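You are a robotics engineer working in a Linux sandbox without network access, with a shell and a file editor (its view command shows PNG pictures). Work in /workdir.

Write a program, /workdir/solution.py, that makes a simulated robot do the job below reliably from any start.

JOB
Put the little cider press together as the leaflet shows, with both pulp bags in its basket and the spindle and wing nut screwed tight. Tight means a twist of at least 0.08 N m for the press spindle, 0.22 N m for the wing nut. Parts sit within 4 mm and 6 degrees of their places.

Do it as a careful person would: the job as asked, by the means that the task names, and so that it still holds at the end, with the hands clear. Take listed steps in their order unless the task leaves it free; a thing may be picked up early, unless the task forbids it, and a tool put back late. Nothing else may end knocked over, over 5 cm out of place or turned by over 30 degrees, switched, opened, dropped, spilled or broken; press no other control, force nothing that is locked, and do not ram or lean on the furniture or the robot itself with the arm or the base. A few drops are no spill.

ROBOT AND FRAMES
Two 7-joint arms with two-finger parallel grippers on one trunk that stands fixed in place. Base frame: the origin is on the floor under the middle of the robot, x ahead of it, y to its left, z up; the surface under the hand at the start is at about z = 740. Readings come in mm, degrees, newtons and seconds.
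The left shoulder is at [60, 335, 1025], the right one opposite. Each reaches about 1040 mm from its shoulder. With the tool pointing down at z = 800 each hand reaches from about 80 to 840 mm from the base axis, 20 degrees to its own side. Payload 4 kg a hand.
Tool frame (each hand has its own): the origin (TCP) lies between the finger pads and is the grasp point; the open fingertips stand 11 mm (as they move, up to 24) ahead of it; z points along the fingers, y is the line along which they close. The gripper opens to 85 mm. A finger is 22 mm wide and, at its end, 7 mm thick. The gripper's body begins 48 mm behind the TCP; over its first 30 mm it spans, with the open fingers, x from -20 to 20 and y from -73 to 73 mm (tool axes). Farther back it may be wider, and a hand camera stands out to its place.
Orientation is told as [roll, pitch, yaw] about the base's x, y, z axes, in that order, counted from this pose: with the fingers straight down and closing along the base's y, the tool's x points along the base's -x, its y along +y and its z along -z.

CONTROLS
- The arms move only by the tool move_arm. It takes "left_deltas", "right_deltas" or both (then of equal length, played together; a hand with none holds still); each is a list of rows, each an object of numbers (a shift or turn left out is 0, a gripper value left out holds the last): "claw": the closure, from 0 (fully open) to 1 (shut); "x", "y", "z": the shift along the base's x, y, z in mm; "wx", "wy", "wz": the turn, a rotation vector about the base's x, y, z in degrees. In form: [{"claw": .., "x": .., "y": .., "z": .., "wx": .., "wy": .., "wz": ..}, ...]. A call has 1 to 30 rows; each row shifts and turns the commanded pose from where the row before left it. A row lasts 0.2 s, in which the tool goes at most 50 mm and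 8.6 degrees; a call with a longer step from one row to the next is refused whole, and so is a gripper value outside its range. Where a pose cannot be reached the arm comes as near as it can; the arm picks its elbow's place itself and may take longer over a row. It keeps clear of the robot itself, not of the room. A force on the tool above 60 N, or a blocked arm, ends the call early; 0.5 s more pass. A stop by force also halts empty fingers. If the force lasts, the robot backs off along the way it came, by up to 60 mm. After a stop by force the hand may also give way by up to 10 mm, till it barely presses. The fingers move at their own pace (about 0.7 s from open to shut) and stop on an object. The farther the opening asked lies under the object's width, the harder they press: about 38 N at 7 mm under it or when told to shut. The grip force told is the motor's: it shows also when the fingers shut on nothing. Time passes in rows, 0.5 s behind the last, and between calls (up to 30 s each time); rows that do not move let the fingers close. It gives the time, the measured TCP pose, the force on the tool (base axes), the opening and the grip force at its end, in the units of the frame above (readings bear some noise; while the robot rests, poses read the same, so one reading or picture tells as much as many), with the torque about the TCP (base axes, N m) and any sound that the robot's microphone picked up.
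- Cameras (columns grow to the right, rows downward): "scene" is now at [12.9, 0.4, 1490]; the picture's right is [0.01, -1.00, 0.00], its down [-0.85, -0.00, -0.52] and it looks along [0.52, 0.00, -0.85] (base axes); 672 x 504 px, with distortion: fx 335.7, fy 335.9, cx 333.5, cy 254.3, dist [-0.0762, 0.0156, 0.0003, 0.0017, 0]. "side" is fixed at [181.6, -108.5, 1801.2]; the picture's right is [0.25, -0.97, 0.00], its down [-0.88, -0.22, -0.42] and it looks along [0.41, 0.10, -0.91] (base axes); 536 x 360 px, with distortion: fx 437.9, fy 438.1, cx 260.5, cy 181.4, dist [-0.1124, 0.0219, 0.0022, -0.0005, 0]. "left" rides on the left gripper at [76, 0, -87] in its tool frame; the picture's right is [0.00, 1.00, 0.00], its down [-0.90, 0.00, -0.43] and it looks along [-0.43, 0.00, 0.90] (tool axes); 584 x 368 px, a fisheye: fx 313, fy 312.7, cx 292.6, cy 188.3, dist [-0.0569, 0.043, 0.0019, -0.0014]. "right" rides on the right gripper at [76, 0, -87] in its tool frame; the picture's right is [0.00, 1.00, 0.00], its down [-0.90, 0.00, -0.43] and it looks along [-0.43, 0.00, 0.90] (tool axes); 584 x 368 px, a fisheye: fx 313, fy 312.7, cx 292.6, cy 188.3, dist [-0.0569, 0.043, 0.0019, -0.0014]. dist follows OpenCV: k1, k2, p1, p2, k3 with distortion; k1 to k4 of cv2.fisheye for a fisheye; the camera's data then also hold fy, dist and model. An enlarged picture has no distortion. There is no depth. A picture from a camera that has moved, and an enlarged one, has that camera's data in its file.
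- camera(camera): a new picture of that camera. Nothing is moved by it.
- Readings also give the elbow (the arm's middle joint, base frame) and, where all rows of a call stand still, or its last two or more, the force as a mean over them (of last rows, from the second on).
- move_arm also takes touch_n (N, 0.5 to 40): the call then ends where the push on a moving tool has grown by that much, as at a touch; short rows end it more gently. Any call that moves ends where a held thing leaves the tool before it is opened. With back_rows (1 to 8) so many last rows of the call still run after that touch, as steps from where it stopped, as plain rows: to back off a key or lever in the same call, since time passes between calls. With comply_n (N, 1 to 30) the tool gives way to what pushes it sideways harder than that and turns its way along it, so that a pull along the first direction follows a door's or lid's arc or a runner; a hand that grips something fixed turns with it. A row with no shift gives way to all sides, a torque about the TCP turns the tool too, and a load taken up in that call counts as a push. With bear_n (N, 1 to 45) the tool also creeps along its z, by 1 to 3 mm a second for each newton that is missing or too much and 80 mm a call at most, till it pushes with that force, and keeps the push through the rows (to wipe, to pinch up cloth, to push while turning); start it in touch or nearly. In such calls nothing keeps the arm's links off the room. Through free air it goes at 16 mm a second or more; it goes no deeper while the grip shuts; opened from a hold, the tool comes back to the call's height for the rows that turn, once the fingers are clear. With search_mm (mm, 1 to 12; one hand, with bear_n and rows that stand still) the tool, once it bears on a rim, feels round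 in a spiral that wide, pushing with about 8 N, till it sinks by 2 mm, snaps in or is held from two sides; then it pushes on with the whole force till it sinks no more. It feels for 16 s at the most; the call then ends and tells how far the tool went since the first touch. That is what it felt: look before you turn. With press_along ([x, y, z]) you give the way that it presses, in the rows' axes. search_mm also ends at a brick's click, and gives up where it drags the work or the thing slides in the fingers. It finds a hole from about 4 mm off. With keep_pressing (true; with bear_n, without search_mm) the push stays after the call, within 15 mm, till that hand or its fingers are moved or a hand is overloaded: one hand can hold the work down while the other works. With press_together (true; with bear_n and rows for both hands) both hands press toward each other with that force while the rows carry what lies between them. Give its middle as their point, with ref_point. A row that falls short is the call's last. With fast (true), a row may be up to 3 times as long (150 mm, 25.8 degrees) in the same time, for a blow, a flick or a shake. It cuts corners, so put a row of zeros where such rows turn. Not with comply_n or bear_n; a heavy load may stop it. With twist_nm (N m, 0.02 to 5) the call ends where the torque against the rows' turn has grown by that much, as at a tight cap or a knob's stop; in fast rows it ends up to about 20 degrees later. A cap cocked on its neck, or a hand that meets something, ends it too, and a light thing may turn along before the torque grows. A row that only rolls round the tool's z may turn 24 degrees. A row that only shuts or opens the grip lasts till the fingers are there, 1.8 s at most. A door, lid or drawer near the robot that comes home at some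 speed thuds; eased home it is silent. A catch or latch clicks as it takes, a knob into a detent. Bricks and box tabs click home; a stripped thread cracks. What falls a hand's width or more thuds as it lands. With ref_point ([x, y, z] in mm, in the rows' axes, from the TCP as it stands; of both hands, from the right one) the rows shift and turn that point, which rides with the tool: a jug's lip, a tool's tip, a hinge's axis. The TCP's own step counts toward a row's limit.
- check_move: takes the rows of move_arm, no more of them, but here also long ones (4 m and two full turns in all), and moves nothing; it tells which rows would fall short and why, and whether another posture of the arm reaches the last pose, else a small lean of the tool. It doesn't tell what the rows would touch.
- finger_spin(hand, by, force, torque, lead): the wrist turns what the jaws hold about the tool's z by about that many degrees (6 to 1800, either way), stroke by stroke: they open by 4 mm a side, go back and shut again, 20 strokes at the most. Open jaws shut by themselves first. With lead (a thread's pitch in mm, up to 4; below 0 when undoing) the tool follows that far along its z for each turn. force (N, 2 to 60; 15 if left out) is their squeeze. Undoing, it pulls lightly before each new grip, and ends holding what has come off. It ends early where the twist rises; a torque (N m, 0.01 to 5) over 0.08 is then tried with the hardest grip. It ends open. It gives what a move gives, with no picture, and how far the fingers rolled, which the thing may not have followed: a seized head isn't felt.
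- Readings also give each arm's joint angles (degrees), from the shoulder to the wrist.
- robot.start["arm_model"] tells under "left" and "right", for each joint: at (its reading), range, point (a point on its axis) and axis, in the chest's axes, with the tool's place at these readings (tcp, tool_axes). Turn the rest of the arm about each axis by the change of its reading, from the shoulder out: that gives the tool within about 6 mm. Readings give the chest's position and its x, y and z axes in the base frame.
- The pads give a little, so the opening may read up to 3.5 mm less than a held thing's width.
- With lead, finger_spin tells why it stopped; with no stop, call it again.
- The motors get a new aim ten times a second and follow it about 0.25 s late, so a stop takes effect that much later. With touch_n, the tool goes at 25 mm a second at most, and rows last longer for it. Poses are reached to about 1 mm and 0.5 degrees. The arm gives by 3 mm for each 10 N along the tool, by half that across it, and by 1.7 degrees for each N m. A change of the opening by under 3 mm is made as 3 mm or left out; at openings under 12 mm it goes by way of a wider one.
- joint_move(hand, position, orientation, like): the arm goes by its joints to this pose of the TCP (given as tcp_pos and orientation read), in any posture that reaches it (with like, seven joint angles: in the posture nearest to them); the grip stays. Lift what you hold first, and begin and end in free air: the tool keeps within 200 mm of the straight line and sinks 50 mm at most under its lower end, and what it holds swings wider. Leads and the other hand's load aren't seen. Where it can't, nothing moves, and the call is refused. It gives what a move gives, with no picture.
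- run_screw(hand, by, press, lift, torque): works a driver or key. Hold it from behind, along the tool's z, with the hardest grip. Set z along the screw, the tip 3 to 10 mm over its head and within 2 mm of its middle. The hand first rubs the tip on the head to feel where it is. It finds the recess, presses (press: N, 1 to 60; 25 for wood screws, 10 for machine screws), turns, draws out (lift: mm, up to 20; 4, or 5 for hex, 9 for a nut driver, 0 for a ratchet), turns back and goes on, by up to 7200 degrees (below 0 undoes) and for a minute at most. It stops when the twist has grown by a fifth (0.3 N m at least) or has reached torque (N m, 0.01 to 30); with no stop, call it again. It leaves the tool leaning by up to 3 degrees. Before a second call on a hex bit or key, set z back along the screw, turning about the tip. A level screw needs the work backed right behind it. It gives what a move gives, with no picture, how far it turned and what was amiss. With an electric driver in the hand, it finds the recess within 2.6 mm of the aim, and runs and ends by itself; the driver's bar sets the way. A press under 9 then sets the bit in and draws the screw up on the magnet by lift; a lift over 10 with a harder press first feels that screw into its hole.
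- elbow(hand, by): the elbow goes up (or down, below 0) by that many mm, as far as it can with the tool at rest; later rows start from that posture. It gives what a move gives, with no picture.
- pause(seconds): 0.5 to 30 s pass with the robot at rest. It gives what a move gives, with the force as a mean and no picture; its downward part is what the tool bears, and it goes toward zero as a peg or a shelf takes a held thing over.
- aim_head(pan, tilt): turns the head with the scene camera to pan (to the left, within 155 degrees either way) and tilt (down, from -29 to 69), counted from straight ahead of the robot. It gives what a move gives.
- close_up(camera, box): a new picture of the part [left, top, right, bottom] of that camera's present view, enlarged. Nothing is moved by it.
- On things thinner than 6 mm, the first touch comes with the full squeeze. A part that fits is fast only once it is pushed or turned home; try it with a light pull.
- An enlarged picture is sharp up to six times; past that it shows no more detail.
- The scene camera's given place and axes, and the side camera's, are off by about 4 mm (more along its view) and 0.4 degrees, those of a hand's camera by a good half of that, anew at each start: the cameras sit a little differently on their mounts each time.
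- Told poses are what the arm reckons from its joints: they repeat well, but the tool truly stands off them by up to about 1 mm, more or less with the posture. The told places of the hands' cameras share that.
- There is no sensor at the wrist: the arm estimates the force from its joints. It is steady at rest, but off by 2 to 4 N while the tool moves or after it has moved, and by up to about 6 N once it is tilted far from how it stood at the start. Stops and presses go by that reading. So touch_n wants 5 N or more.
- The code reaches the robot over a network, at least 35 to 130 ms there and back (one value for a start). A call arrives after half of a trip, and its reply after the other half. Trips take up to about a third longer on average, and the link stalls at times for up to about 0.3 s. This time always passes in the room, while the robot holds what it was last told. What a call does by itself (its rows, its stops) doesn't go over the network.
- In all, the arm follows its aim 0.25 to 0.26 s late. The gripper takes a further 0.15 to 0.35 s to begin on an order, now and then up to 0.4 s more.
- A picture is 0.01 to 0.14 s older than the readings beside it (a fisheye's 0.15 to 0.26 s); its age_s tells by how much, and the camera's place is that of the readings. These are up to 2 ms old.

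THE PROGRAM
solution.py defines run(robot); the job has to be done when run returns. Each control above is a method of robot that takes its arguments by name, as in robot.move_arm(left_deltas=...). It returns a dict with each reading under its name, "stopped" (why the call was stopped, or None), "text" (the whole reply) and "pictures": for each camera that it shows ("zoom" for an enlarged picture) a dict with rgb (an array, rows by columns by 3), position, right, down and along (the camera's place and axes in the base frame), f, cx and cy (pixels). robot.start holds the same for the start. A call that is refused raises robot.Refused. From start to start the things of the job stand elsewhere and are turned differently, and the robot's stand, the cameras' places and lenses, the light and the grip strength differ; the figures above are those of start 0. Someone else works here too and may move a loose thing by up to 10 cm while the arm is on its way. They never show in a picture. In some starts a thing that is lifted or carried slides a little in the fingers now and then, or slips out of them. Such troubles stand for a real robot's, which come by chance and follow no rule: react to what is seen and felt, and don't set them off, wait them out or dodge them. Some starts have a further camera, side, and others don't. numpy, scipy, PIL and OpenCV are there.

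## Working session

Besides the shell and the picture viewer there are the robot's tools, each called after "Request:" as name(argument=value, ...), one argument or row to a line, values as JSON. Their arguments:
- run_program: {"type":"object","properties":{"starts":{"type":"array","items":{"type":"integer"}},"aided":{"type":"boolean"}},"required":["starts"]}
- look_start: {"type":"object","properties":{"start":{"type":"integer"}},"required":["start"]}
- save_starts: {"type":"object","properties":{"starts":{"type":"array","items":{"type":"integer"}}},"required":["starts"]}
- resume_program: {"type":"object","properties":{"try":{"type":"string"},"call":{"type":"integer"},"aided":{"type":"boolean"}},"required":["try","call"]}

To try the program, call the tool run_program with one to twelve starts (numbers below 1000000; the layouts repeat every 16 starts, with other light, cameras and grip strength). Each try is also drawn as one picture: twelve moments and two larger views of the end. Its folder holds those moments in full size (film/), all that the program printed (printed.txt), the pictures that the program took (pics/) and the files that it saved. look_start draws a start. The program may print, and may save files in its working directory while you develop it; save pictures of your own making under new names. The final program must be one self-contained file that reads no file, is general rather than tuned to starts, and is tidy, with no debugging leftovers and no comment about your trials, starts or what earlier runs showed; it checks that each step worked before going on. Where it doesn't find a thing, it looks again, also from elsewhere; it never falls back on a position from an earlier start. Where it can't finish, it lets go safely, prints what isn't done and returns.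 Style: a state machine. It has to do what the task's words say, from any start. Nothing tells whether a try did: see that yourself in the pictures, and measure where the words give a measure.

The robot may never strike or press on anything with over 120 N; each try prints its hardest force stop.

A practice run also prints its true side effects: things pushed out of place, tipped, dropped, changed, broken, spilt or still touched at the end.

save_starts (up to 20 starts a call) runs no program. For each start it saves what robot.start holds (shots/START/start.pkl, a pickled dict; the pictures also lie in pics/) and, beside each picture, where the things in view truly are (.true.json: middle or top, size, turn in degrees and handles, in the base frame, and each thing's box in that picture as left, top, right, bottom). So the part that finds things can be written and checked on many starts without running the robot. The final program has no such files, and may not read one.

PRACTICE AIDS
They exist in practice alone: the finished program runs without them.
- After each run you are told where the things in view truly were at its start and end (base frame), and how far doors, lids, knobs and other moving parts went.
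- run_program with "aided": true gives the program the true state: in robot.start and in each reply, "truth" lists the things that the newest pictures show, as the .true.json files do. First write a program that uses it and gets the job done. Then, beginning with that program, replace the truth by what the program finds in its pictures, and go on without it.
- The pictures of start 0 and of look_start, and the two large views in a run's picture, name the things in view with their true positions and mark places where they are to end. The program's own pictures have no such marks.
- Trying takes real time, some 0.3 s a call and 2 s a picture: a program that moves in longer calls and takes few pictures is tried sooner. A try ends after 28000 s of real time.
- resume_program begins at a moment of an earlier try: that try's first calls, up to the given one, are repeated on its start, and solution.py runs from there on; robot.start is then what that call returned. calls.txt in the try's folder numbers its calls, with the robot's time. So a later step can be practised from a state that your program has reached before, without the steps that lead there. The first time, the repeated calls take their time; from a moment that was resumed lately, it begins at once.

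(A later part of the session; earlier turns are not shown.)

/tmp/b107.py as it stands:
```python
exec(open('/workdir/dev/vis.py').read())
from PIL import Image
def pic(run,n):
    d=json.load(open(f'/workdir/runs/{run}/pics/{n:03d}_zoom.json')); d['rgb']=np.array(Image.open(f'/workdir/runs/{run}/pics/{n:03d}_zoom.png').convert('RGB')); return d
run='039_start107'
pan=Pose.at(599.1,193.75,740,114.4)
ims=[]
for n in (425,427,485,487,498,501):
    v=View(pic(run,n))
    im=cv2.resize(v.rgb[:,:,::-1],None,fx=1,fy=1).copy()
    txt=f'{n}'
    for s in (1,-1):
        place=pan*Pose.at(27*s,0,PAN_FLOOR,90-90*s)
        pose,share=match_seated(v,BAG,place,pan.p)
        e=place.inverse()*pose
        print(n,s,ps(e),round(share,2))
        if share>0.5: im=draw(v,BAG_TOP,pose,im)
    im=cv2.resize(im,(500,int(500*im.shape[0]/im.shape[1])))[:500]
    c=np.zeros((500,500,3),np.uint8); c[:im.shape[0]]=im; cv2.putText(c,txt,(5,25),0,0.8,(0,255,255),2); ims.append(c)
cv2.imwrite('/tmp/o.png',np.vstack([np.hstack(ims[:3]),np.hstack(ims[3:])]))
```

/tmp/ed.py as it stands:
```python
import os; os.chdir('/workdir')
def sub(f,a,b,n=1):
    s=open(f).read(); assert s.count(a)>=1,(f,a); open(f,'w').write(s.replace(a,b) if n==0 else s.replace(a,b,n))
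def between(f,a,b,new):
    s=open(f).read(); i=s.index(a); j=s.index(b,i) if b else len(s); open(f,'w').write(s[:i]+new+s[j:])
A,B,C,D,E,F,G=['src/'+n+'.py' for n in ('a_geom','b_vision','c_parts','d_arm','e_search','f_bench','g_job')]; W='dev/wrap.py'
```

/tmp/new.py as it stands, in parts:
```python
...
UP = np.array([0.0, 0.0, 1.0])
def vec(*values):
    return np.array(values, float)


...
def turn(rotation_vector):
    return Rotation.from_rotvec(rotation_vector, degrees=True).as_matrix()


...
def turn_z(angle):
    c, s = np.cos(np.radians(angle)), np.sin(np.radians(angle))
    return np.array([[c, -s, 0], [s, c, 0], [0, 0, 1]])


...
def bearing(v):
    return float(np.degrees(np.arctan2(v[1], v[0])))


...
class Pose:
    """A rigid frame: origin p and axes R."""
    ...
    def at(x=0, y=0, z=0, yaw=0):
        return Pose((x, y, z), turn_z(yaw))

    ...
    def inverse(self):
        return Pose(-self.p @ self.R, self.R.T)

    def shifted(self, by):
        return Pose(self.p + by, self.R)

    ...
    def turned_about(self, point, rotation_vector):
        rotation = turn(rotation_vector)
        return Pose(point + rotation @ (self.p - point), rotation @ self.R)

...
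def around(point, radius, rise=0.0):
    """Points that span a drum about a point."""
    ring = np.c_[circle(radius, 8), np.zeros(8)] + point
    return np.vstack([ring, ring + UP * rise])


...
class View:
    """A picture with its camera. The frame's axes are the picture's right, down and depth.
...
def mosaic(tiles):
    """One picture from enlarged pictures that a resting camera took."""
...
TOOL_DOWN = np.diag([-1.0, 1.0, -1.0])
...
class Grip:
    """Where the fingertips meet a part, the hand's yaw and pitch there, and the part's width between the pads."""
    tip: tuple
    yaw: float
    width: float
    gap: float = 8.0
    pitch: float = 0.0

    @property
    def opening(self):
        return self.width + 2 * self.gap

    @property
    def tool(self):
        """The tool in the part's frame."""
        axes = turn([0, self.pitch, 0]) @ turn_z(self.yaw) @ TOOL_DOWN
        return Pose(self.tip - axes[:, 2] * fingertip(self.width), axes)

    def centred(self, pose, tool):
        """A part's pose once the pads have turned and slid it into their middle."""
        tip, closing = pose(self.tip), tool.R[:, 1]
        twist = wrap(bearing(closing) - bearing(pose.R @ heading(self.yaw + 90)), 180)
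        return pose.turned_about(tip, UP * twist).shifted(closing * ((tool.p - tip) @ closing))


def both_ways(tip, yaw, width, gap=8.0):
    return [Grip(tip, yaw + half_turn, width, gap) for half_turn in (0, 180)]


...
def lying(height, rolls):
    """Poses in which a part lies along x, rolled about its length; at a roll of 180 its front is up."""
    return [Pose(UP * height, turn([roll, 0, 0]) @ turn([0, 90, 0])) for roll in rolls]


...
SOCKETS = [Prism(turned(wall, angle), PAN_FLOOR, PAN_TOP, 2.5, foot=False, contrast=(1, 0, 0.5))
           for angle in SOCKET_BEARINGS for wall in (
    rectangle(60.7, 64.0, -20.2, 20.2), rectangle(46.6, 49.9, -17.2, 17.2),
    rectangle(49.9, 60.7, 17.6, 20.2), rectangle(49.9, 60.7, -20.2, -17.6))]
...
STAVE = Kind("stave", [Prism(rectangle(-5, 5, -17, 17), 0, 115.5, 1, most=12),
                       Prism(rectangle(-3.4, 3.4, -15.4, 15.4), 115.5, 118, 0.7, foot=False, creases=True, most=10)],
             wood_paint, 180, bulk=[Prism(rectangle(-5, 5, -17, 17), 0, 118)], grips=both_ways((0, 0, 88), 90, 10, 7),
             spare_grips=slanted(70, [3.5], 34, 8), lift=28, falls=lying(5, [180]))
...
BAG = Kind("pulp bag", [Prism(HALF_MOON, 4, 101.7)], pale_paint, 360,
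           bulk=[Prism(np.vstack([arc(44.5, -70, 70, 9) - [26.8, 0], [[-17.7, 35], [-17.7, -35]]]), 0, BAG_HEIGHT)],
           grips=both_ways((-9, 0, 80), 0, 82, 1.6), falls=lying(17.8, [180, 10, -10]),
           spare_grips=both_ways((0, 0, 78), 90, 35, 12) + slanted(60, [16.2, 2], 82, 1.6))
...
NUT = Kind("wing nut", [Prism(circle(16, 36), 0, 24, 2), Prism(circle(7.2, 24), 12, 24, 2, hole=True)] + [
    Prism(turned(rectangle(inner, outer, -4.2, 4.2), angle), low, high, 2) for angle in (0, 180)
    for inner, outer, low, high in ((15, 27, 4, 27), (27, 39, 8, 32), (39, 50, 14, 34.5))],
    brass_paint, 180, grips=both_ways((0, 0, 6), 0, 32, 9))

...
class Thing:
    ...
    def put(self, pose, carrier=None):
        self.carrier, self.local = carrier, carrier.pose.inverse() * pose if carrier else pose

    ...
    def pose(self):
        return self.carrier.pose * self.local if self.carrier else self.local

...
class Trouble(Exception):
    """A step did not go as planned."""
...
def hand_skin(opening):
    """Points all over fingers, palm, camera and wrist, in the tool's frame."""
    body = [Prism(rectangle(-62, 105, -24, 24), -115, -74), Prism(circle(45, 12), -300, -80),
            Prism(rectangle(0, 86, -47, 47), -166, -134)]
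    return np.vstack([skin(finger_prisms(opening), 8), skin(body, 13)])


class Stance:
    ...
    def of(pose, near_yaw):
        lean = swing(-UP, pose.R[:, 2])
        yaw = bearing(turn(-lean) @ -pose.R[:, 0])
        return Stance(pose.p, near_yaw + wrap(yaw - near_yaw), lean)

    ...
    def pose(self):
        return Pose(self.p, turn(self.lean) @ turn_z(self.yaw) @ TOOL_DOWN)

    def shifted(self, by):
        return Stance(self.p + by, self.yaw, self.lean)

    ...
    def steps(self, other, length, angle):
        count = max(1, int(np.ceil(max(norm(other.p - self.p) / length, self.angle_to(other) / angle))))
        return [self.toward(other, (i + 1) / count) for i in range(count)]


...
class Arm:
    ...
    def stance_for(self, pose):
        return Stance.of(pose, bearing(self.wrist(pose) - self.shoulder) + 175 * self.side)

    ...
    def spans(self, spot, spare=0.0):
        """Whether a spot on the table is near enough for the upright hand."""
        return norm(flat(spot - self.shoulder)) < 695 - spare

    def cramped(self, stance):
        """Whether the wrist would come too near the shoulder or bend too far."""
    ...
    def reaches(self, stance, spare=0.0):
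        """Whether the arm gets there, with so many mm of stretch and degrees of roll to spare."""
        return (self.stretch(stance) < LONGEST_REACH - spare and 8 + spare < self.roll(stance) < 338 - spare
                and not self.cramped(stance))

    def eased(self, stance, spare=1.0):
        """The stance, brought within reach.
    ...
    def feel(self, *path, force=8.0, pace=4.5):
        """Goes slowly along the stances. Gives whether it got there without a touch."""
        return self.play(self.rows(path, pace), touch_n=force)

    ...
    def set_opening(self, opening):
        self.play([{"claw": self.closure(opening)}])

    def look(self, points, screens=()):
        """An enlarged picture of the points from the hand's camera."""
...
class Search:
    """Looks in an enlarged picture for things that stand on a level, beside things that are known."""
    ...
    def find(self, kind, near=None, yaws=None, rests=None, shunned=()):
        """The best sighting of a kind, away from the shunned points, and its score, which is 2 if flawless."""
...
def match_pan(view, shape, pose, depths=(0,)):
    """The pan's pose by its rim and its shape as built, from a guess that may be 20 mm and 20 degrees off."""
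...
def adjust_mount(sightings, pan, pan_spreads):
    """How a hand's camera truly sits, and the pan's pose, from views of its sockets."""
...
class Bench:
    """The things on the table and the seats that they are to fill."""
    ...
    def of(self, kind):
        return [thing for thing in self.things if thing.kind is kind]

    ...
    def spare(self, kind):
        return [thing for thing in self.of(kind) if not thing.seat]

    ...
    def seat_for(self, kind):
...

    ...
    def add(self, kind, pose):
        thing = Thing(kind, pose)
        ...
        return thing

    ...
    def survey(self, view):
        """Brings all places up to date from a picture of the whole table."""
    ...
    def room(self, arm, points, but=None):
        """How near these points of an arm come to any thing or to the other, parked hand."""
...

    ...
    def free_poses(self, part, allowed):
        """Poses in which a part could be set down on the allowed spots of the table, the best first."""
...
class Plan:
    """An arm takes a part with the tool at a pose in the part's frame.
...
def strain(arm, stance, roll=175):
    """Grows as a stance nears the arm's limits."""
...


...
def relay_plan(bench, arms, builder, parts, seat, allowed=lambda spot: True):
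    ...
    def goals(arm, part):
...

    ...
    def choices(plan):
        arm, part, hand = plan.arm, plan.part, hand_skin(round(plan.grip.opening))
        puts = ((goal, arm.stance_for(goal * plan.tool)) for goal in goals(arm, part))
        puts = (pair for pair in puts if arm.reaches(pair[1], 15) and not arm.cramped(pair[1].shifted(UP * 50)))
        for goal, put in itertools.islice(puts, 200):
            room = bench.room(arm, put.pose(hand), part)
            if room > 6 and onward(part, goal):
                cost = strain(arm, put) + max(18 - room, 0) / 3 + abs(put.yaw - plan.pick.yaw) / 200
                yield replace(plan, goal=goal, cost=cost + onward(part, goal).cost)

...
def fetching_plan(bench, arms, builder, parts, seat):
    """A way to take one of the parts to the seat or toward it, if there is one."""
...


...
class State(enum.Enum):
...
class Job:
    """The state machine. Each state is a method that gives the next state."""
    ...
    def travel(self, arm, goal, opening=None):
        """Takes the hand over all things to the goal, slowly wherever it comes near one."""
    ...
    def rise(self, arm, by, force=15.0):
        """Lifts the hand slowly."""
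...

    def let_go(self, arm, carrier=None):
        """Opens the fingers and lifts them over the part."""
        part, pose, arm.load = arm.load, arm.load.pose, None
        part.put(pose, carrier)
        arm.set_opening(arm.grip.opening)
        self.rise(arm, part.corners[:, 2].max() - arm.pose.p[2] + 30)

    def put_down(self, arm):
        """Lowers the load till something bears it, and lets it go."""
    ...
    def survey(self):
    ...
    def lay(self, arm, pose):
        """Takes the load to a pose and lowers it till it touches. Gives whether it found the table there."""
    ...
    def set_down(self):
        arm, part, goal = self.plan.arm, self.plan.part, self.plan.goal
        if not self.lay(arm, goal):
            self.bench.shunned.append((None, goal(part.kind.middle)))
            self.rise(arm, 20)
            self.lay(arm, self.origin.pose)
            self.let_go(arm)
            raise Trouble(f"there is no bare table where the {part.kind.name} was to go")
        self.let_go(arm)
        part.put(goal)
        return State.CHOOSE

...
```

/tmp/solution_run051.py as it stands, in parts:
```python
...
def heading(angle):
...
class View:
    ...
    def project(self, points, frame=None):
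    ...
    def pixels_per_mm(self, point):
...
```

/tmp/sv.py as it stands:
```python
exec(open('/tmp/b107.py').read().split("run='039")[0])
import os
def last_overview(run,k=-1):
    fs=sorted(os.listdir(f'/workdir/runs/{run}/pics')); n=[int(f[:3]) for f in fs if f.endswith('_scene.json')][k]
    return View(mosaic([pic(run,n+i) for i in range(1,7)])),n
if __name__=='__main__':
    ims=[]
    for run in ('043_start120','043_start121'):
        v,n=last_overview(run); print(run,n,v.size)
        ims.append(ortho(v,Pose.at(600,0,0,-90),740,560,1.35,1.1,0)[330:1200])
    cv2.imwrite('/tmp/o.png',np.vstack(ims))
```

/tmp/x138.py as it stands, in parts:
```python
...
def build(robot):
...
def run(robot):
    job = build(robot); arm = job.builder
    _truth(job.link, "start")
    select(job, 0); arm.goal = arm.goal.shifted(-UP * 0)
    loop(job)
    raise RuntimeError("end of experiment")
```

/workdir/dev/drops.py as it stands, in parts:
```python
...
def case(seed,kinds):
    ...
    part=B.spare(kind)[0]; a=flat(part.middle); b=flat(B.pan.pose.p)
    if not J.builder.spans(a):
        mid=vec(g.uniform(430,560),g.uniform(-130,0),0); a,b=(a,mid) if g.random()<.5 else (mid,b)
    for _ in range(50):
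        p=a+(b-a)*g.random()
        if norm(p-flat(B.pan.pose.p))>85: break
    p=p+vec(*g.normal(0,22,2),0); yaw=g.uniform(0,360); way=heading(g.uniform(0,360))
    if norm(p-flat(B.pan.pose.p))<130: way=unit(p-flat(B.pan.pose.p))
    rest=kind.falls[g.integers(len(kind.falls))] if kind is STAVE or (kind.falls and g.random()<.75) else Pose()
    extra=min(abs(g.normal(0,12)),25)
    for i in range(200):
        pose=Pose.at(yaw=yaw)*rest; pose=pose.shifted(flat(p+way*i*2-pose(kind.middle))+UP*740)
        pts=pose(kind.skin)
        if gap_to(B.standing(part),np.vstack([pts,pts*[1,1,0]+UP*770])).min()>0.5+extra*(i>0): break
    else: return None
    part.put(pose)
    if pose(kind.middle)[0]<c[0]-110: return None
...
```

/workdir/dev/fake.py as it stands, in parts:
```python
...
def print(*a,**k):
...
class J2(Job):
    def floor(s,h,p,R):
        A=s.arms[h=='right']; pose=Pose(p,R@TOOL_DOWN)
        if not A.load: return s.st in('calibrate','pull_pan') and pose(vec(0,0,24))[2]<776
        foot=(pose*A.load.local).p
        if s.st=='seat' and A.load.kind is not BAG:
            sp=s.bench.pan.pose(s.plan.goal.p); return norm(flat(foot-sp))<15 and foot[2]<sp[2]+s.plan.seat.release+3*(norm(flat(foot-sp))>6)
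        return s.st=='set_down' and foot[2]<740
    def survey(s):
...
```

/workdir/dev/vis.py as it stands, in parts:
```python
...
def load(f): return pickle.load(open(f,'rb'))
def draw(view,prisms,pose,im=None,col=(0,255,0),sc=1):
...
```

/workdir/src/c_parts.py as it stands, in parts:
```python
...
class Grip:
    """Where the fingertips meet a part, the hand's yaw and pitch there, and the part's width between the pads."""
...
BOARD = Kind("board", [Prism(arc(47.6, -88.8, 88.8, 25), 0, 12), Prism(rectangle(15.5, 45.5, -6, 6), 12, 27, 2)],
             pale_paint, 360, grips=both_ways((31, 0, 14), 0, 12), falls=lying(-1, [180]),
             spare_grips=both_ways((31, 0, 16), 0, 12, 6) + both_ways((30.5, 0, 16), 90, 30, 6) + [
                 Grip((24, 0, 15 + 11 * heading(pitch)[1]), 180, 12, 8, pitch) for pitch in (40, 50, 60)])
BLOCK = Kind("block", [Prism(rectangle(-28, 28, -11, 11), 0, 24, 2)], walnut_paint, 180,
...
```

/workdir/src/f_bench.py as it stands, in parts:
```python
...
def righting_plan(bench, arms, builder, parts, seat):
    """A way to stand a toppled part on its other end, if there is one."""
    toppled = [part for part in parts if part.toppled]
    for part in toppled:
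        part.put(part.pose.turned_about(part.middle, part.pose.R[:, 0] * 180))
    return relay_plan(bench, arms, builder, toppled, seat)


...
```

```bash
cd /workdir; cat > /tmp/e6.py <<'EOF'
exec(open('/tmp/ed.py').read())
sub(C,'''                 Grip((24, 0, 15 + 11 * heading(pitch)[1]), 180, 12, 8, pitch) for pitch in (40, 50, 60)])''',
'''                 Grip((24, 0, 15 + 11 * heading(pitch)[1]), yaw, 12, 8, pitch)
                 for yaw, pitch in ((180, 38), (180, 44), (0, 46), (0, 53), (0, 60))])''')
sub(F,'''    """A way to stand a toppled part on its other end, if there is one."""
    toppled = [part for part in parts if part.toppled]''','''    """A way to stand a toppled part on its other end, if it has two like ends and there is one."""
    toppled = [part for part in parts if part.toppled and part.kind is not BOARD]''')
EOF
python3 /tmp/e6.py; sed -i 's/(kind.falls and g.random()<.75)/(kind.falls and g.random()<.95)/' dev/drops.py; (timeout 50 python3 dev/drops.py BOARD 0 14 > /tmp/o1.txt 2>&1 & timeout 50 python3 dev/drops.py BOARD 14 28 > /tmp/o2.txt 2>&1; wait); cat /tmp/o1.txt /tmp/o2.txt | cut -c1-170; sed -n 305,325p runs/051_start141/calls.txt | tr '\n' ';'
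```

```text
1 7 board lying [540.0, -33.0] rpan 170 [(29, 'board'), (39, 'wing nut'), (44, 'pan')] ok board:l>L37
2 13 board lying [459.0, -7.0] rpan 131 [(7, 'pan')] ok board:l>L37
3 12 board lying [444.0, 66.0] rpan 120 [(12, 'pan')] ok board:l>L37
4 11 board  [562.0, 37.0] rpan 162 [(29, 'pan')] ok 
5 10 board lying [628.0, -11.0] rpan 227 [(17, 'wing nut')] TROUBLE choose no hand can take the board board:r>L0 block:l>L0 g nut:l>L0 block:l>L0 asher:l>L17
6 7 board lying [537.0, 51.0] rpan 117 [(10, 'pan')] TROUBLE choose no hand can take the board g nut:l>L0 asher:l>L11
7 15 board lying [727.0, 128.0] rpan 243 [] TROUBLE choose no hand can take the board board:r>L0 block:l>L0 block:l>L6
8 11 board lying [516.0, -196.0] rpan 398 [(7, 'block')] ok board:r>L37
9 6 board lying [608.0, -96.0] rpan 259 [(38, 'block')] TROUBLE choose no hand can take the board block:l>L0 block:l>L0 asher:l>L13
10 12 board lying [623.0, 176.0] rpan 167 [(19, 'pan')] ok board:l>L30
11 2 board lying [519.0, -86.0] rpan 224 [(3, 'washer')] ok board:r>L0 board:l>L37
12 9 board lying [459.0, -160.0] rpan 288 [] ok board:r>L0 board:r>L37
13 14 board lying [530.0, -111.0] rpan 195 [] TROUBLE choose no hand can take the board board:r>L0 block:l>L14 asher:l>L24
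8 of 13
14 2 board lying [586.0, -199.0] rpan 303 [(3, 'block')] ok board:r>L46
15 14 board lying [523.0, -49.0] rpan 144 [(13, 'pan')] ok board:r>L37
16 8 board lying [468.0, -190.0] rpan 317 [(32, 'block')] ok board:r>L37
17 11 board lying [512.0, 56.0] rpan 163 [(42, 'pan')] ok board:r>L0 board:l>L37
18 14 board lying [648.0, -37.0] rpan 112 [(5, 'pan'), (33, 'block')] TROUBLE choose no hand can take the board block:l>L14 asher:l>L24
19 9 board lying [523.0, -134.0] rpan 232 [(7, 'wing nut'), (39, 'block')] ok board:r>L0 board:r>L37
20 14 board lying [526.0, -130.0] rpan 214 [] ok board:r>L0 board:r>L46
21 4 board lying [513.0, 364.0] rpan 252 [(22, 'spindle holder'), (28, 'rack')] ok board:l>L37
22 12 board lying [494.0, 5.0] rpan 184 [] ok board:l>L37
23 0 board lying [475.0, -151.0] rpan 143 [(11, 'pan')] ok board:r>L30
24 6 board lying [597.0, -17.0] rpan 179 [(19, 'block')] ok board:r>L37
25 8 board lying [501.0, -11.0] rpan 144 [(10, 'pan')] TROUBLE choose no hand can take the board asher:l>L0 block:l>L2
26 13 board  [462.0, 106.0] rpan 134 [(12, 'pan')] ok 
27 0 board lying [477.0, -217.0] rpan 204 [] ok board:r>L37
12 of 14
305 482.7 s move_arm;306 486.3 s move_arm;307 487.4 s move_arm;308 487.5 s close_up;309 488.5 s move_arm;310 488.5 s close_up;311 488.8 s close_up;312 490.9 s move_arm;313 491.8 s move_arm;314 492.8 s move_arm;315 493.7 s move_arm;316 494.7 s move_arm;317 495.9 s move_arm;318 497.1 s move_arm;319 498.3 s move_arm;320 499.8 s move_arm;321 500.8 s move_arm;322 500.8 s close_up;323 504.1 s move_arm;324 504.2 s close_up;325 510.0 s move_arm;
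```

```bash
cd /workdir; cp -r src /tmp/src_bak16; cat > /tmp/e7.py <<'EOF'
exec(open('/tmp/ed.py').read())
sub(C,'''    """Where the fingertips meet a part, the hand's yaw and pitch there, and the part's width between the pads."""
''','''    """Where the fingertips meet a part, the hand's yaw and pitch there, and the part's width between the pads.

    A pitched hand comes from the bearing side. With a cant, the part is set down tilted and falls onto its foot.
    """
''')
sub(C,"    pitch: float = 0.0\n","    pitch: float = 0.0\n    side: float = 0.0\n    cant: Pose = None\n")
sub(C,"axes = turn([0, self.pitch, 0]) @ turn_z(self.yaw) @ TOOL_DOWN","axes = turn_z(self.side) @ turn([0, self.pitch, 0]) @ turn_z(self.yaw) @ TOOL_DOWN")
sub(C,"bearing(pose.R @ heading(self.yaw + 90)), 180)","bearing(pose.R @ self.tool.R[:, 1]), 180)")
sub(C,'''    def centred(self, pose, tool):''','''    def landing(self, pose):
        """How the part is let go so that it comes to stand in a pose."""
        return pose * self.cant if self.cant else pose

    def centred(self, pose, tool):''')
sub(C,"brass_paint, 180, grips=both_ways((0, 0, 6), 0, 32, 9))",'''brass_paint, 180, grips=both_ways((0, 0, 6), 0, 32, 9),
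    spare_grips=[Grip((0, 6, 12), yaw, 24, 5.5, 90, 90, Pose().turned_about(vec(0, -16, 0), vec(37, 0, 0)))
                 for yaw in (90, -90)],
    falls=[Pose.at(yaw=yaw) * fall for yaw in (0, 180) for fall in lying(16, [77, 90, 103])])''')
sub(F,"if part.toppled and part.kind is not BOARD]","if part.toppled and part.kind in (STAVE, BAG)]")
sub(F,"puts = ((goal, arm.stance_for(goal * plan.tool)) for goal in goals(arm, part))","puts = ((goal, arm.stance_for(plan.grip.landing(goal) * plan.tool)) for goal in goals(arm, part))")
sub(G,"        if not self.lay(arm, goal):","        if not self.lay(arm, arm.grip.landing(goal)):")
sub(G,'''        arm.set_opening(arm.grip.opening)
        self.rise(arm, part.corners''','''        arm.set_opening(arm.grip.opening)
        if arm.grip.cant:
            arm.feel(arm.eased(arm.goal.shifted(-30 * arm.pose.R[:, 2])), force=15, pace=3)
        self.rise(arm, part.corners''')
EOF
python3 /tmp/e7.py; python3 /tmp/lint.py | tail -2; cat src/[a-z]_*.py > /tmp/new.py
cat > /tmp/t143.py <<'EOF'
__name__='x'
exec(open('/tmp/sv.py').read())
def ov(run,n): return View(mosaic([pic(run,n+i) for i in range(1,7)]))
run='046_start138'; pan=Pose.at(483.2,162.8,740,79); s=[]
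for n in (43,45,48):
    v=View(pic(run,n)); s.append((v,match_pan(v,SOCKETS,pan,(0,8,-8))[0]))
print('right mount',np.round(adjust_mount(s,pan,(0.5,0.5,0.3,0,0,0.2))[0],3).tolist())
for run,first,n,pics in (('051_start143',7,793,(805,)),('051_start143',7,772,(782,)),('051_start150',5,528,())):
    b=Bench(); b.survey(ov(run,first))
    for step in b.steps[:7 if '143' in run else 4]:
        for seat in step:
            t=b.spare(seat.kind)[0]; t.put(b.pan.pose*seat.pose,b.pan); t.seat=seat
    b.upset.add(NUT); b.survey(ov(run,n))
    print(run,n,[(rnd(t.middle,0),t.toppled,np.round(t.pose.R[:,2],2),round(t.pose.R[2,0],2)) for t in b.of(NUT)])
    for k in pics:
        v=View(pic(run,k)); t=b.of(NUT)[0]
        for rests in ([NUT.rest],NUT.falls):
            f,s=Search(v,740).find(NUT,t.middle,None,rests); print('  ',k,rests is NUT.falls,f and (rnd(f.middle),np.round(f.pose.R[:,2],2),round(f.pose.R[2,0],2)),round(s,2))
EOF
(timeout 70 python3 /tmp/t143.py > /tmp/o1.txt 2>&1 & timeout 40 python3 dev/drops.py NUT 0 12 > /tmp/o2.txt 2>&1; wait); cat /tmp/o1.txt /tmp/o2.txt | cut -c1-170
```

```text
unused in brass_paint {'light'}
unused in iron_paint {'red'}
right mount [1.245, -0.992, -1.993, 0.255, 0.12, -0.034]
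051_start143 793 [([728.0, 61.0, 756.0], True, array([ 0.54,  0.84, -0.  ]), np.float64(0.22))]
   805 False ([728.9, 57.9, 757.2], array([0., 0., 1.]), np.float64(0.0)) 1.01
   805 True ([720.8, 65.5, 756.0], array([0.66, 0.75, 0.  ]), np.float64(-0.22)) 1.35
051_start143 772 [([755.0, -85.0, 757.0], False, array([0., 0., 1.]), np.float64(0.0))]
   782 False ([753.3, -84.3, 757.2], array([0., 0., 1.]), np.float64(0.0)) 1.53
   782 True ([748.5, -89.6, 756.0], array([ 0.14, -0.99,  0.  ]), np.float64(-0.22)) 0.7
051_start150 528 [([763.0, -249.0, 757.0], False, array([0., 0., 1.]), np.float64(0.0))]
0 13 wing nut lying [458.0, -40.0] rpan 148 [(17, 'pan')] TROUBLE set_down there is no bare table where the wing nut was to go g nut:r>L13
1 7 wing nut lying [541.0, -60.0] rpan 191 [] TROUBLE set_down there is no bare table where the wing nut was to go g nut:l>L13
2 13 wing nut lying [526.0, -207.0] rpan 256 [] TROUBLE set_down there is no bare table where the wing nut was to go g nut:r>L0
3 12 wing nut lying [493.0, -84.0] rpan 271 [] TROUBLE set_down there is no bare table where the wing nut was to go g nut:r>L13
4 11 wing nut  [568.0, 62.0] rpan 136 [(27, 'pan')] ok drag l 40 L0
5 10 wing nut lying [513.0, 11.0] rpan 155 [(13, 'pan')] TROUBLE set_down there is no bare table where the wing nut was to go g nut:l>L13
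6 7 wing nut lying [539.0, -52.0] rpan 185 [] TROUBLE set_down there is no bare table where the wing nut was to go g nut:l>L13
7 15 wing nut lying [465.0, 56.0] rpan 148 [(10, 'pan')] TROUBLE set_down there is no bare table where the wing nut was to go g nut:l>L13
8 11 wing nut lying [617.0, -113.0] rpan 308 [] TROUBLE set_down there is no bare table where the wing nut was to go g nut:r>L13
9 6 wing nut  [611.0, -115.0] rpan 278 [] ok 
10 12 wing nut lying [505.0, -51.0] rpan 240 [] TROUBLE set_down there is no bare table where the wing nut was to go g nut:l>L13
11 2 wing nut lying [593.0, -2.0] rpan 113 [(7, 'pan')] TROUBLE set_down there is no bare table where the wing nut was to go drag l 70 L15 g nut:l>L13
2 of 12
```

```bash
cd /workdir; sed -i "s/return s.st=='set_down' and foot\[2\]<740/return s.st=='set_down' and (pose*A.load.local)(A.load.kind.corners)[:,2].min()<739.5/" dev/fake.py
cat > /tmp/x138e.py <<'EOF'
Job.draw_along = staticmethod(_da)
def show(t): return (np.round(t.middle), t.toppled, np.round(t.pose.R[:, 2], 2), round(t.pose.R[2, 0], 2))
def take(job, part, plan):
    job.plan = plan; st = job.pick()
    if st is State.CHOOSE: raise Trouble("moved")
def right(job, kind):
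    b = job.bench; b.upset.add(kind); job.survey()
    print("survey", [show(t) for t in b.spare(kind)], job.link.readings["t"])
    seat = b.seat_for(kind)
    for _ in range(3):
        parts = [t for t in b.spare(kind) if t.toppled]
        if not parts: break
        job.plan = fetching_plan(b, job.arms, job.builder, parts, seat)
        if not job.plan: print("no plan"); break
        print("plan", job.plan.arm.name, job.plan.grip.yaw, job.plan.grip.pitch, np.round(job.plan.goal.p))
        st = job.pick(); print("pick", st.name, show(job.plan.part), job.plan.arm.opening)
        if st is State.SET_DOWN:
            job.set_down(); job.plan.arm.look(around(job.plan.part.middle, 80)); break
    job.survey(); print("after", [show(t) for t in b.spare(kind)], job.link.readings["t"])
def run(robot):
    job = build(robot); b = job.bench; job.helper.mount = np.array([1.245, -0.992, -1.993, 0.255, 0.12, -0.034])
    job.survey()
    for kind in (NUT, BOARD):
        try:
            grips = NUT.grips if kind is NUT else [g for g in BOARD.spare_grips if g.pitch]
            best_plan = None
            for arm in job.arms:
                for part in b.spare(kind):
                    for grip in grips:
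                        pick = arm.stance_for(part.pose * grip.tool)
                        if not arm.reaches(pick, 6) or b.room(arm, pick.pose(hand_skin(round(grip.opening))), part) < 3: continue
                        for goal in b.free_poses(part, lambda s: arm.spans(s, 30) and job.builder.spans(s))[:60]:
                            for fall in ([Pose(UP * 20) * Pose(R=turn([a, 0, 0])) for a in (58, -58)] if kind is NUT else BOARD.falls):
                                put = arm.stance_for(goal * fall * grip.tool)
                                if arm.reaches(put, 15) and not arm.cramped(put.shifted(UP * 50)) and b.room(arm, put.pose(hand_skin(50)), part) > 10:
                                    cost = strain(arm, put) + strain(arm, pick)
                                    if not best_plan or cost < best_plan.cost: best_plan = Plan(arm, part, grip, grip.tool, goal * fall, None, cost)
            plan = best_plan; arm = plan.arm; print("topple", kind.name, arm.name, np.round(plan.goal.p))
            take(job, plan.part, plan)
            job.travel(arm, arm.eased(arm.stance_for(plan.goal.shifted(UP * 20) * arm.load.local.inverse())))
            arm.feel(arm.eased(arm.stance_for(plan.goal.shifted(UP * (0 if kind is NUT else -3)) * arm.load.local.inverse())), force=5, pace=2)
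            part, arm.load = arm.load, None; part.put(plan.goal); arm.set_opening(plan.grip.opening)
            arm.feel(arm.eased(arm.goal.shifted(-40 * arm.pose.R[:, 2])), force=15); job.rise(arm, 50)
            right(job, kind)
        except Exception as error:
            import traceback; traceback.print_exc(); print("FAILED", kind.name, error)
            for arm in job.arms: arm.goal = arm.stance
    raise RuntimeError("end of experiment")
EOF
cat /tmp/new.py /tmp/x138.py /tmp/x138e.py > solution.py; python3 -c "exec(open('solution.py').read()); print('ok')"; timeout 15 python3 dev/drops.py NUT 0 4 | cut -c1-150
```

```text
ok
0 13 wing nut lying [458.0, -40.0] rpan 148 [(17, 'pan')] ok g nut:r>L13
1 7 wing nut lying [541.0, -60.0] rpan 191 [] ok g nut:l>L13
2 13 wing nut lying [526.0, -207.0] rpan 256 [] ok g nut:r>L0
3 12 wing nut lying [493.0, -84.0] rpan 271 [] ok g nut:r>L13
4 of 4
```

Request:
resume_program(
  try="046_start138",
  call=416,
)

```text
start 138: the program crashed; ended at 954 s after 102 calls; force stops 0; side effects: none; picture: runs/052_start138/film.png
truly, at the start (base frame, mm): cider press pan middle [494.0, 161.0, 767.0], turned 79.0 degrees; oak stave middle [416.0, 485.0, 805.0], turned -90.0 degrees; oak stave middle [416.0, 435.0, 805.0], turned -90.0 degrees; oak stave middle [416.0, 385.0, 805.0], turned -90.0 degrees; oak stave middle [416.0, 335.0, 805.0], turned -90.0 degrees; oak stave middle [471.0, 485.0, 805.0], turned -90.0 degrees; oak stave middle [471.0, 435.0, 805.0], turned -90.0 degrees; oak stave middle [471.0, 385.0, 805.0], turned -90.0 degrees; oak stave middle [471.0, 335.0, 805.0], turned -90.0 degrees; basket hoop middle [655.0, 489.0, 749.0], turned -127.0 degrees; pulp bag middle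 [687.0, 25.0, 792.0], turned 6.0 degrees; half round board middle [573.0, -92.0, 753.0], turned 43.0 degrees; pressing block middle [447.0, -205.0, 752.0], turned 74.0 degrees; pulp bag middle [335.0, -112.0, 792.0], turned 158.0 degrees; half round board middle [728.0, -145.0, 753.0], turned -160.0 degrees; pressing block middle [432.0, -44.0, 752.0], turned 2.0 degrees
truly, at the end (base frame, mm): cider press pan middle [494.0, 161.0, 767.0], turned 79.0 degrees; oak stave middle [528.0, 133.0, 835.0], turned -124.0 degrees; oak stave middle [428.0, 152.0, 835.0], turned -79.0 degrees; oak stave middle [471.0, 217.0, 835.0], turned -169.0 degrees; oak stave middle [493.0, 109.0, 835.0], turned -169.0 degrees; oak stave middle [536.0, 174.0, 835.0], turned -78.0 degrees; oak stave middle [436.0, 193.0, 835.0], turned -124.0 degrees; oak stave middle [452.0, 117.0, 835.0], turned -33.0 degrees; oak stave middle [513.0, 209.0, 835.0], turned -34.0 degrees; basket hoop middle [482.0, 164.0, 887.0], turned -143.0 degrees; pulp bag middle [492.0, 189.0, 828.0], turned 68.0 degrees; half round board middle [573.0, -92.0, 753.0], turned 43.0 degrees; pressing block middle [447.0, -205.0, 752.0], turned 74.0 degrees; pulp bag middle [476.0, 138.0, 828.0], turned -102.0 degrees; half round board middle [640.0, 1.0, 753.0], turned -180.0 degrees; pressing block middle [432.0, -44.0, 752.0], turned 2.0 degrees
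topple wing nut right [380.  40. 760.]
survey [(array([388.,  34., 757.]), False, array([0., 0., 1.]), np.float64(0.0))] 844.6
after [(array([388.,  34., 757.]), False, array([0., 0., 1.]), np.float64(0.0))] 852.9
topple board right [608.  21. 739.]
survey [(array([618.,   6., 763.]), True, array([ 0.51, -0.86, -0.  ]), np.float64(1.0)), (array([578., -94., 754.]), False, array([0., 0., 1.]), np.float64(0.0))] 905.2
plan right 0 53 [664.  -0. 740.]
pick SET_DOWN (array([616.,   9., 779.]), True, array([ 0.5 , -0.87, -0.  ]), np.float64(1.0)) 12.1
after [(array([644.,  -2., 754.]), False, array([0., 0., 1.]), np.float64(0.0)), (array([578., -94., 754.]), False, array([0., 0., 1.]), np.float64(0.0))] 953.5
Traceback (most recent call last):
  File "solution.py", line 2227, in run
    raise RuntimeError("end of experiment")
RuntimeError: end of experiment
```

```bash
cd /workdir; sed -i 's/for kind in (NUT, BOARD):/for kind in (NUT,):/; s/Pose(UP \* 20) \* Pose(R=turn(\[a, 0, 0\])) for a in (58, -58)/Pose(UP * 46) * Pose(R=turn([a, 0, 0])) for a in (74, -74)/; s/\[:60\]/[:400:4]/' /tmp/x138e.py; sed -i 's/arm.feel(arm.eased(arm.goal.shifted(-40 \* arm.pose.R\[:, 2\])), force=15); job.rise(arm, 50)/print("lean", norm(arm.stance.lean)); arm.move(arm.eased(arm.goal.shifted(-40 * arm.pose.R[:, 2]))); job.rise(arm, 50)/' /tmp/x138e.py; cat /tmp/new.py /tmp/x138.py /tmp/x138e.py > solution.py; python3 -c "exec(open('solution.py').read()); print('ok')"
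```

```text
ok
```

Request:
resume_program(
  try="046_start138",
  call=416,
)

```text
start 138: the program crashed; ended at 855 s after 47 calls; force stops 0; side effects: none; picture: runs/053_start138/film.png
truly, at the start (base frame, mm): cider press pan middle [494.0, 161.0, 767.0], turned 79.0 degrees; oak stave middle [416.0, 485.0, 805.0], turned -90.0 degrees; oak stave middle [416.0, 435.0, 805.0], turned -90.0 degrees; oak stave middle [416.0, 385.0, 805.0], turned -90.0 degrees; oak stave middle [416.0, 335.0, 805.0], turned -90.0 degrees; oak stave middle [471.0, 485.0, 805.0], turned -90.0 degrees; oak stave middle [471.0, 435.0, 805.0], turned -90.0 degrees; oak stave middle [471.0, 385.0, 805.0], turned -90.0 degrees; oak stave middle [471.0, 335.0, 805.0], turned -90.0 degrees; basket hoop middle [655.0, 489.0, 749.0], turned -127.0 degrees; pulp bag middle [687.0, 25.0, 792.0], turned 6.0 degrees; half round board middle [573.0, -92.0, 753.0], turned 43.0 degrees; pressing block middle [447.0, -205.0, 752.0], turned 74.0 degrees; pulp bag middle [335.0, -112.0, 792.0], turned 158.0 degrees; half round board middle [728.0, -145.0, 753.0], turned -160.0 degrees; pressing block middle [432.0, -44.0, 752.0], turned 2.0 degrees
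truly, at the end (base frame, mm): cider press pan middle [494.0, 161.0, 767.0], turned 79.0 degrees; oak stave middle [528.0, 133.0, 835.0], turned -124.0 degrees; oak stave middle [428.0, 152.0, 835.0], turned -79.0 degrees; oak stave middle [471.0, 217.0, 835.0], turned -169.0 degrees; oak stave middle [493.0, 109.0, 835.0], turned -169.0 degrees; oak stave middle [536.0, 174.0, 835.0], turned -78.0 degrees; oak stave middle [436.0, 193.0, 835.0], turned -124.0 degrees; oak stave middle [452.0, 117.0, 835.0], turned -33.0 degrees; oak stave middle [513.0, 209.0, 835.0], turned -34.0 degrees; basket hoop middle [482.0, 164.0, 887.0], turned -143.0 degrees; pulp bag middle [492.0, 189.0, 828.0], turned 68.0 degrees; half round board middle [573.0, -92.0, 753.0], turned 43.0 degrees; pressing block middle [447.0, -205.0, 752.0], turned 74.0 degrees; pulp bag middle [476.0, 138.0, 828.0], turned -102.0 degrees; half round board middle [728.0, -145.0, 753.0], turned -160.0 degrees; pressing block middle [447.0, -45.0, 752.0], turned 3.0 degrees
topple wing nut left [ 400. -180.  786.]
lean 74.30009811786222
survey [(array([ 368., -291.,  757.]), False, array([0., 0., 1.]), np.float64(0.0))] 846.9
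after [(array([ 368., -291.,  757.]), False, array([0., 0., 1.]), np.float64(0.0))] 853.9
Traceback (most recent call last):
  File "solution.py", line 2227, in run
    raise RuntimeError("end of experiment")
RuntimeError: end of experiment
```

```bash
cd /workdir; cat > /tmp/v.py <<'EOF'
__name__='x'
exec(open('/tmp/sv.py').read())
def crop(v,p,r=70):
    c=v.project(p); s=v.pixels_per_mm(p)*r; x,y=int(c[0]),int(c[1]); s=int(s)
    return lambda im: cv2.resize(im[max(y-s,0):y+s,max(x-s,0):x+s],(420,420))
ims=[]
for run,p in (('053_start138',vec(368,-291,757)),('052_start138',vec(388,34,757))):
    v,n=last_overview(run); ims.append(crop(v,p)(v.rgb[:,:,::-1]))
v=View(pic('051_start143',805))
f,s=Search(v,740).find(NUT,vec(728,61,756),None,NUT.falls); ims.append(cv2.resize(draw(v,NUT.shape,f.pose,v.rgb[:,:,::-1].copy()),(420,420))); print(s)
v=View(pic('051_start143',782))
f,s=Search(v,740).find(NUT,vec(755,-85,756)); ims.append(cv2.resize(draw(v,NUT.shape,f.pose,v.rgb[:,:,::-1].copy()),(420,420))); print(s)
cv2.imwrite('/tmp/o.png',np.hstack(ims))
EOF
timeout 60 python3 /tmp/v.py
```

```text
1.3669383861023083
1.529935594054784
```

View /tmp/o.png

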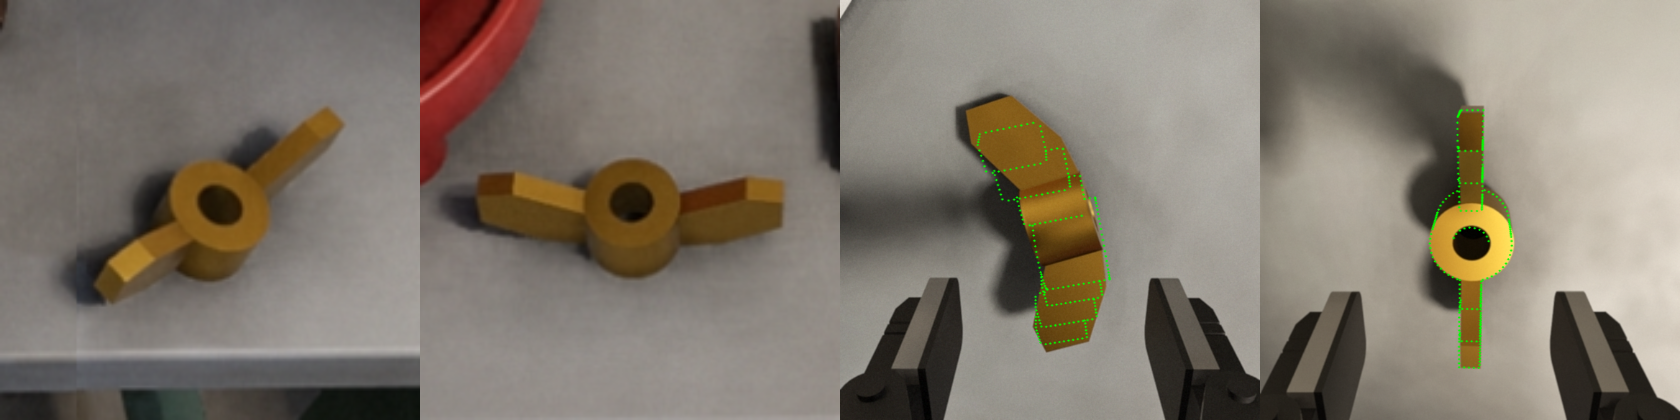

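```bash
cd /workdir && cat src/[a-z]_*.py > solution.py && wc -l solution.py && cmp solution.py /tmp/new.py; timeout 30 python3 /tmp/lint.py; timeout 20 python3 -c "import ast;ast.parse(open('solution.py').read());print('ok')"; head -30 dev/fake.py; diff /tmp/solution_run051.py solution.py
```

```text
2126 solution.py
once: ['__call__', '__mul__', '__post_init__', 'calibrate', 'check', 'choose', 'drag', 'find_pan', 'finish', 'give_up', 'pull_pan', 'recover', 'screw_nut', 'screw_spindle', 'seek', 'set_down', 'square_bag']
attrs never read: set()
unused in red_paint {'light'}
unused in wood_paint {'light'}
unused in pale_paint {'light'}
unused in walnut_paint {'light'}
unused in brass_paint {'light'}
unused in iron_paint {'red'}
ok
"""Kinematic stand-in: checks the planner on the 16 layouts."""
exec(open('/workdir/dev/vis.py').read())
import time,builtins
def print(*a,**k):
    if not str(a[0]).startswith('The press'): builtins.print(*a,**k)
EXTRA={0:((666,169),(537,-332),(858,-354)),1:((618,327),(663,-168),(446,-276)),2:((715,219),(753,-228),(490,-100)),3:((621,275),(687,33),(457,-155)),5:((558,311),(632,-194),(330,-100)),6:((664,313),(745,-251),(605,-238)),7:((670,222),(600,-130),(561,-256)),9:((670,218),(588,-106),(446,-38)),10:((623,316),(539,1),(615,-259)),11:((725,364),(704,-140),(736,-5)),14:((716,203),(839,-357),(586,-330)),15:((674,315),(761,-85),(757,-233)),
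 4:((570,300),(680,-200),(480,-220)),8:((667,266),(650,-380),(640,-60)),12:((610,350),(560,-300),(400,-200)),13:((660,230),(600,-350),(720,-80))}
class Fake:
    class Refused(Exception): pass
    def __init__(s,st):
        s.start=st; s.r=dict(st); s.t=0; s.calls=0
    def move_arm(s,left_deltas=None,right_deltas=None,**o):
        h='left' if left_deltas else 'right'; rows=left_deltas or right_deltas; r=s.r; s.calls+=1
        assert 1<=len(rows)<=30
        p=np.array(r[h+'_tcp_pos'],float); R=Rotation.from_euler('xyz',r[h+'_orientation'],degrees=True).as_matrix(); stop=None
        for row in rows:
            d=vec(*[row.get(k,0) for k in 'xyz']); w=vec(*[row.get(k,0) for k in ('wx','wy','wz')])
            assert norm(d)<=50 and norm(w)<=8.6,row
            p=p+d; R=turn(w)@R; s.t+=max(.2,norm(d)/25*('touch_n' in o))
            if 'claw' in row:
                op=float(np.interp(row['claw'],[0,.25,.5,.7,.85,1],[85.2,64.3,42.4,25.2,12.4,0])); s.t+=.8
                r[h+'_opening']=op if op>1 or not J.plan or not J.plan.grip else J.plan.grip.width
            if 'touch_n' in o and J.floor(h,p,R): stop='touch'; break
        if 'twist_nm' in o: stop='torque twist'; p[2]-=17*('bear_n' in o)
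        s.t+=.6
        r[h+'_tcp_pos']=p; r[h+'_orientation']=Rotation.from_matrix(R).as_euler('xyz',degrees=True)
        A=J.arms[h=='right']; pose=Pose(p,R@TOOL_DOWN); w=A.wrist(pose); r[h+'_elbow']=(w+A.shoulder)/2+UP*200
        ja=list(r[h+'_joint angles']); ja[6]=180-A.roll(A.stance_for(pose)); r[h+'_joint angles']=ja
        return dict(r,stopped=stop)
    def finger_spin(s,**o): return dict(s.r,stopped='twist')
488c488,491
<     """Where the fingertips meet a part, the hand's yaw and pitch there, and the part's width between the pads."""
---
>     """Where the fingertips meet a part, the hand's yaw and pitch there, and the part's width between the pads.
> 
>     A pitched hand comes from the bearing side. With a cant, the part is set down tilted and falls onto its foot.
>     """
493a497,498
>     side: float = 0.0
>     cant: Pose = None
502c507
<         axes = turn([0, self.pitch, 0]) @ turn_z(self.yaw) @ TOOL_DOWN
---
>         axes = turn_z(self.side) @ turn([0, self.pitch, 0]) @ turn_z(self.yaw) @ TOOL_DOWN
504a510,513
>     def landing(self, pose):
>         """How the part is let go so that it comes to stand in a pose."""
>         return pose * self.cant if self.cant else pose
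> 
508c517
<         twist = wrap(bearing(closing) - bearing(pose.R @ heading(self.yaw + 90)), 180)
---
>         twist = wrap(bearing(closing) - bearing(pose.R @ self.tool.R[:, 1]), 180)
611,612c620,623
<              pale_paint, 360, grips=both_ways((31, 0, 14), 0, 12),
<              spare_grips=both_ways((31, 0, 16), 0, 12, 6) + both_ways((30.5, 0, 16), 90, 30, 6))
---
>              pale_paint, 360, grips=both_ways((31, 0, 14), 0, 12), falls=lying(-1, [180]),
>              spare_grips=both_ways((31, 0, 16), 0, 12, 6) + both_ways((30.5, 0, 16), 90, 30, 6) + [
>                  Grip((24, 0, 15 + 11 * heading(pitch)[1]), yaw, 12, 8, pitch)
>                  for yaw, pitch in ((180, 38), (180, 44), (0, 46), (0, 53), (0, 60))])
622c633,636
<     brass_paint, 180, grips=both_ways((0, 0, 6), 0, 32, 9))
---
>     brass_paint, 180, grips=both_ways((0, 0, 6), 0, 32, 9),
>     spare_grips=[Grip((0, 6, 12), yaw, 24, 5.5, 90, 90, Pose().turned_about(vec(0, -16, 0), vec(37, 0, 0)))
>                  for yaw in (90, -90)],
>     falls=[Pose.at(yaw=yaw) * fall for yaw in (0, 180) for fall in lying(16, [77, 90, 103])])
1435c1449
<         puts = ((goal, arm.stance_for(goal * plan.tool)) for goal in goals(arm, part))
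---
>         puts = ((goal, arm.stance_for(plan.grip.landing(goal) * plan.tool)) for goal in goals(arm, part))
1452,1453c1466,1467
<     """A way to stand a toppled part on its other end, if there is one."""
<     toppled = [part for part in parts if part.toppled]
---
>     """A way to stand a toppled part on its other end, if it has two like ends and there is one."""
>     toppled = [part for part in parts if part.toppled and part.kind in (STAVE, BAG)]
1620a1635,1636
>         if arm.grip.cant:
>             arm.feel(arm.eased(arm.goal.shifted(-30 * arm.pose.R[:, 2])), force=15, pace=3)
1907c1923
<         if not self.lay(arm, goal):
---
>         if not self.lay(arm, arm.grip.landing(goal)):
```

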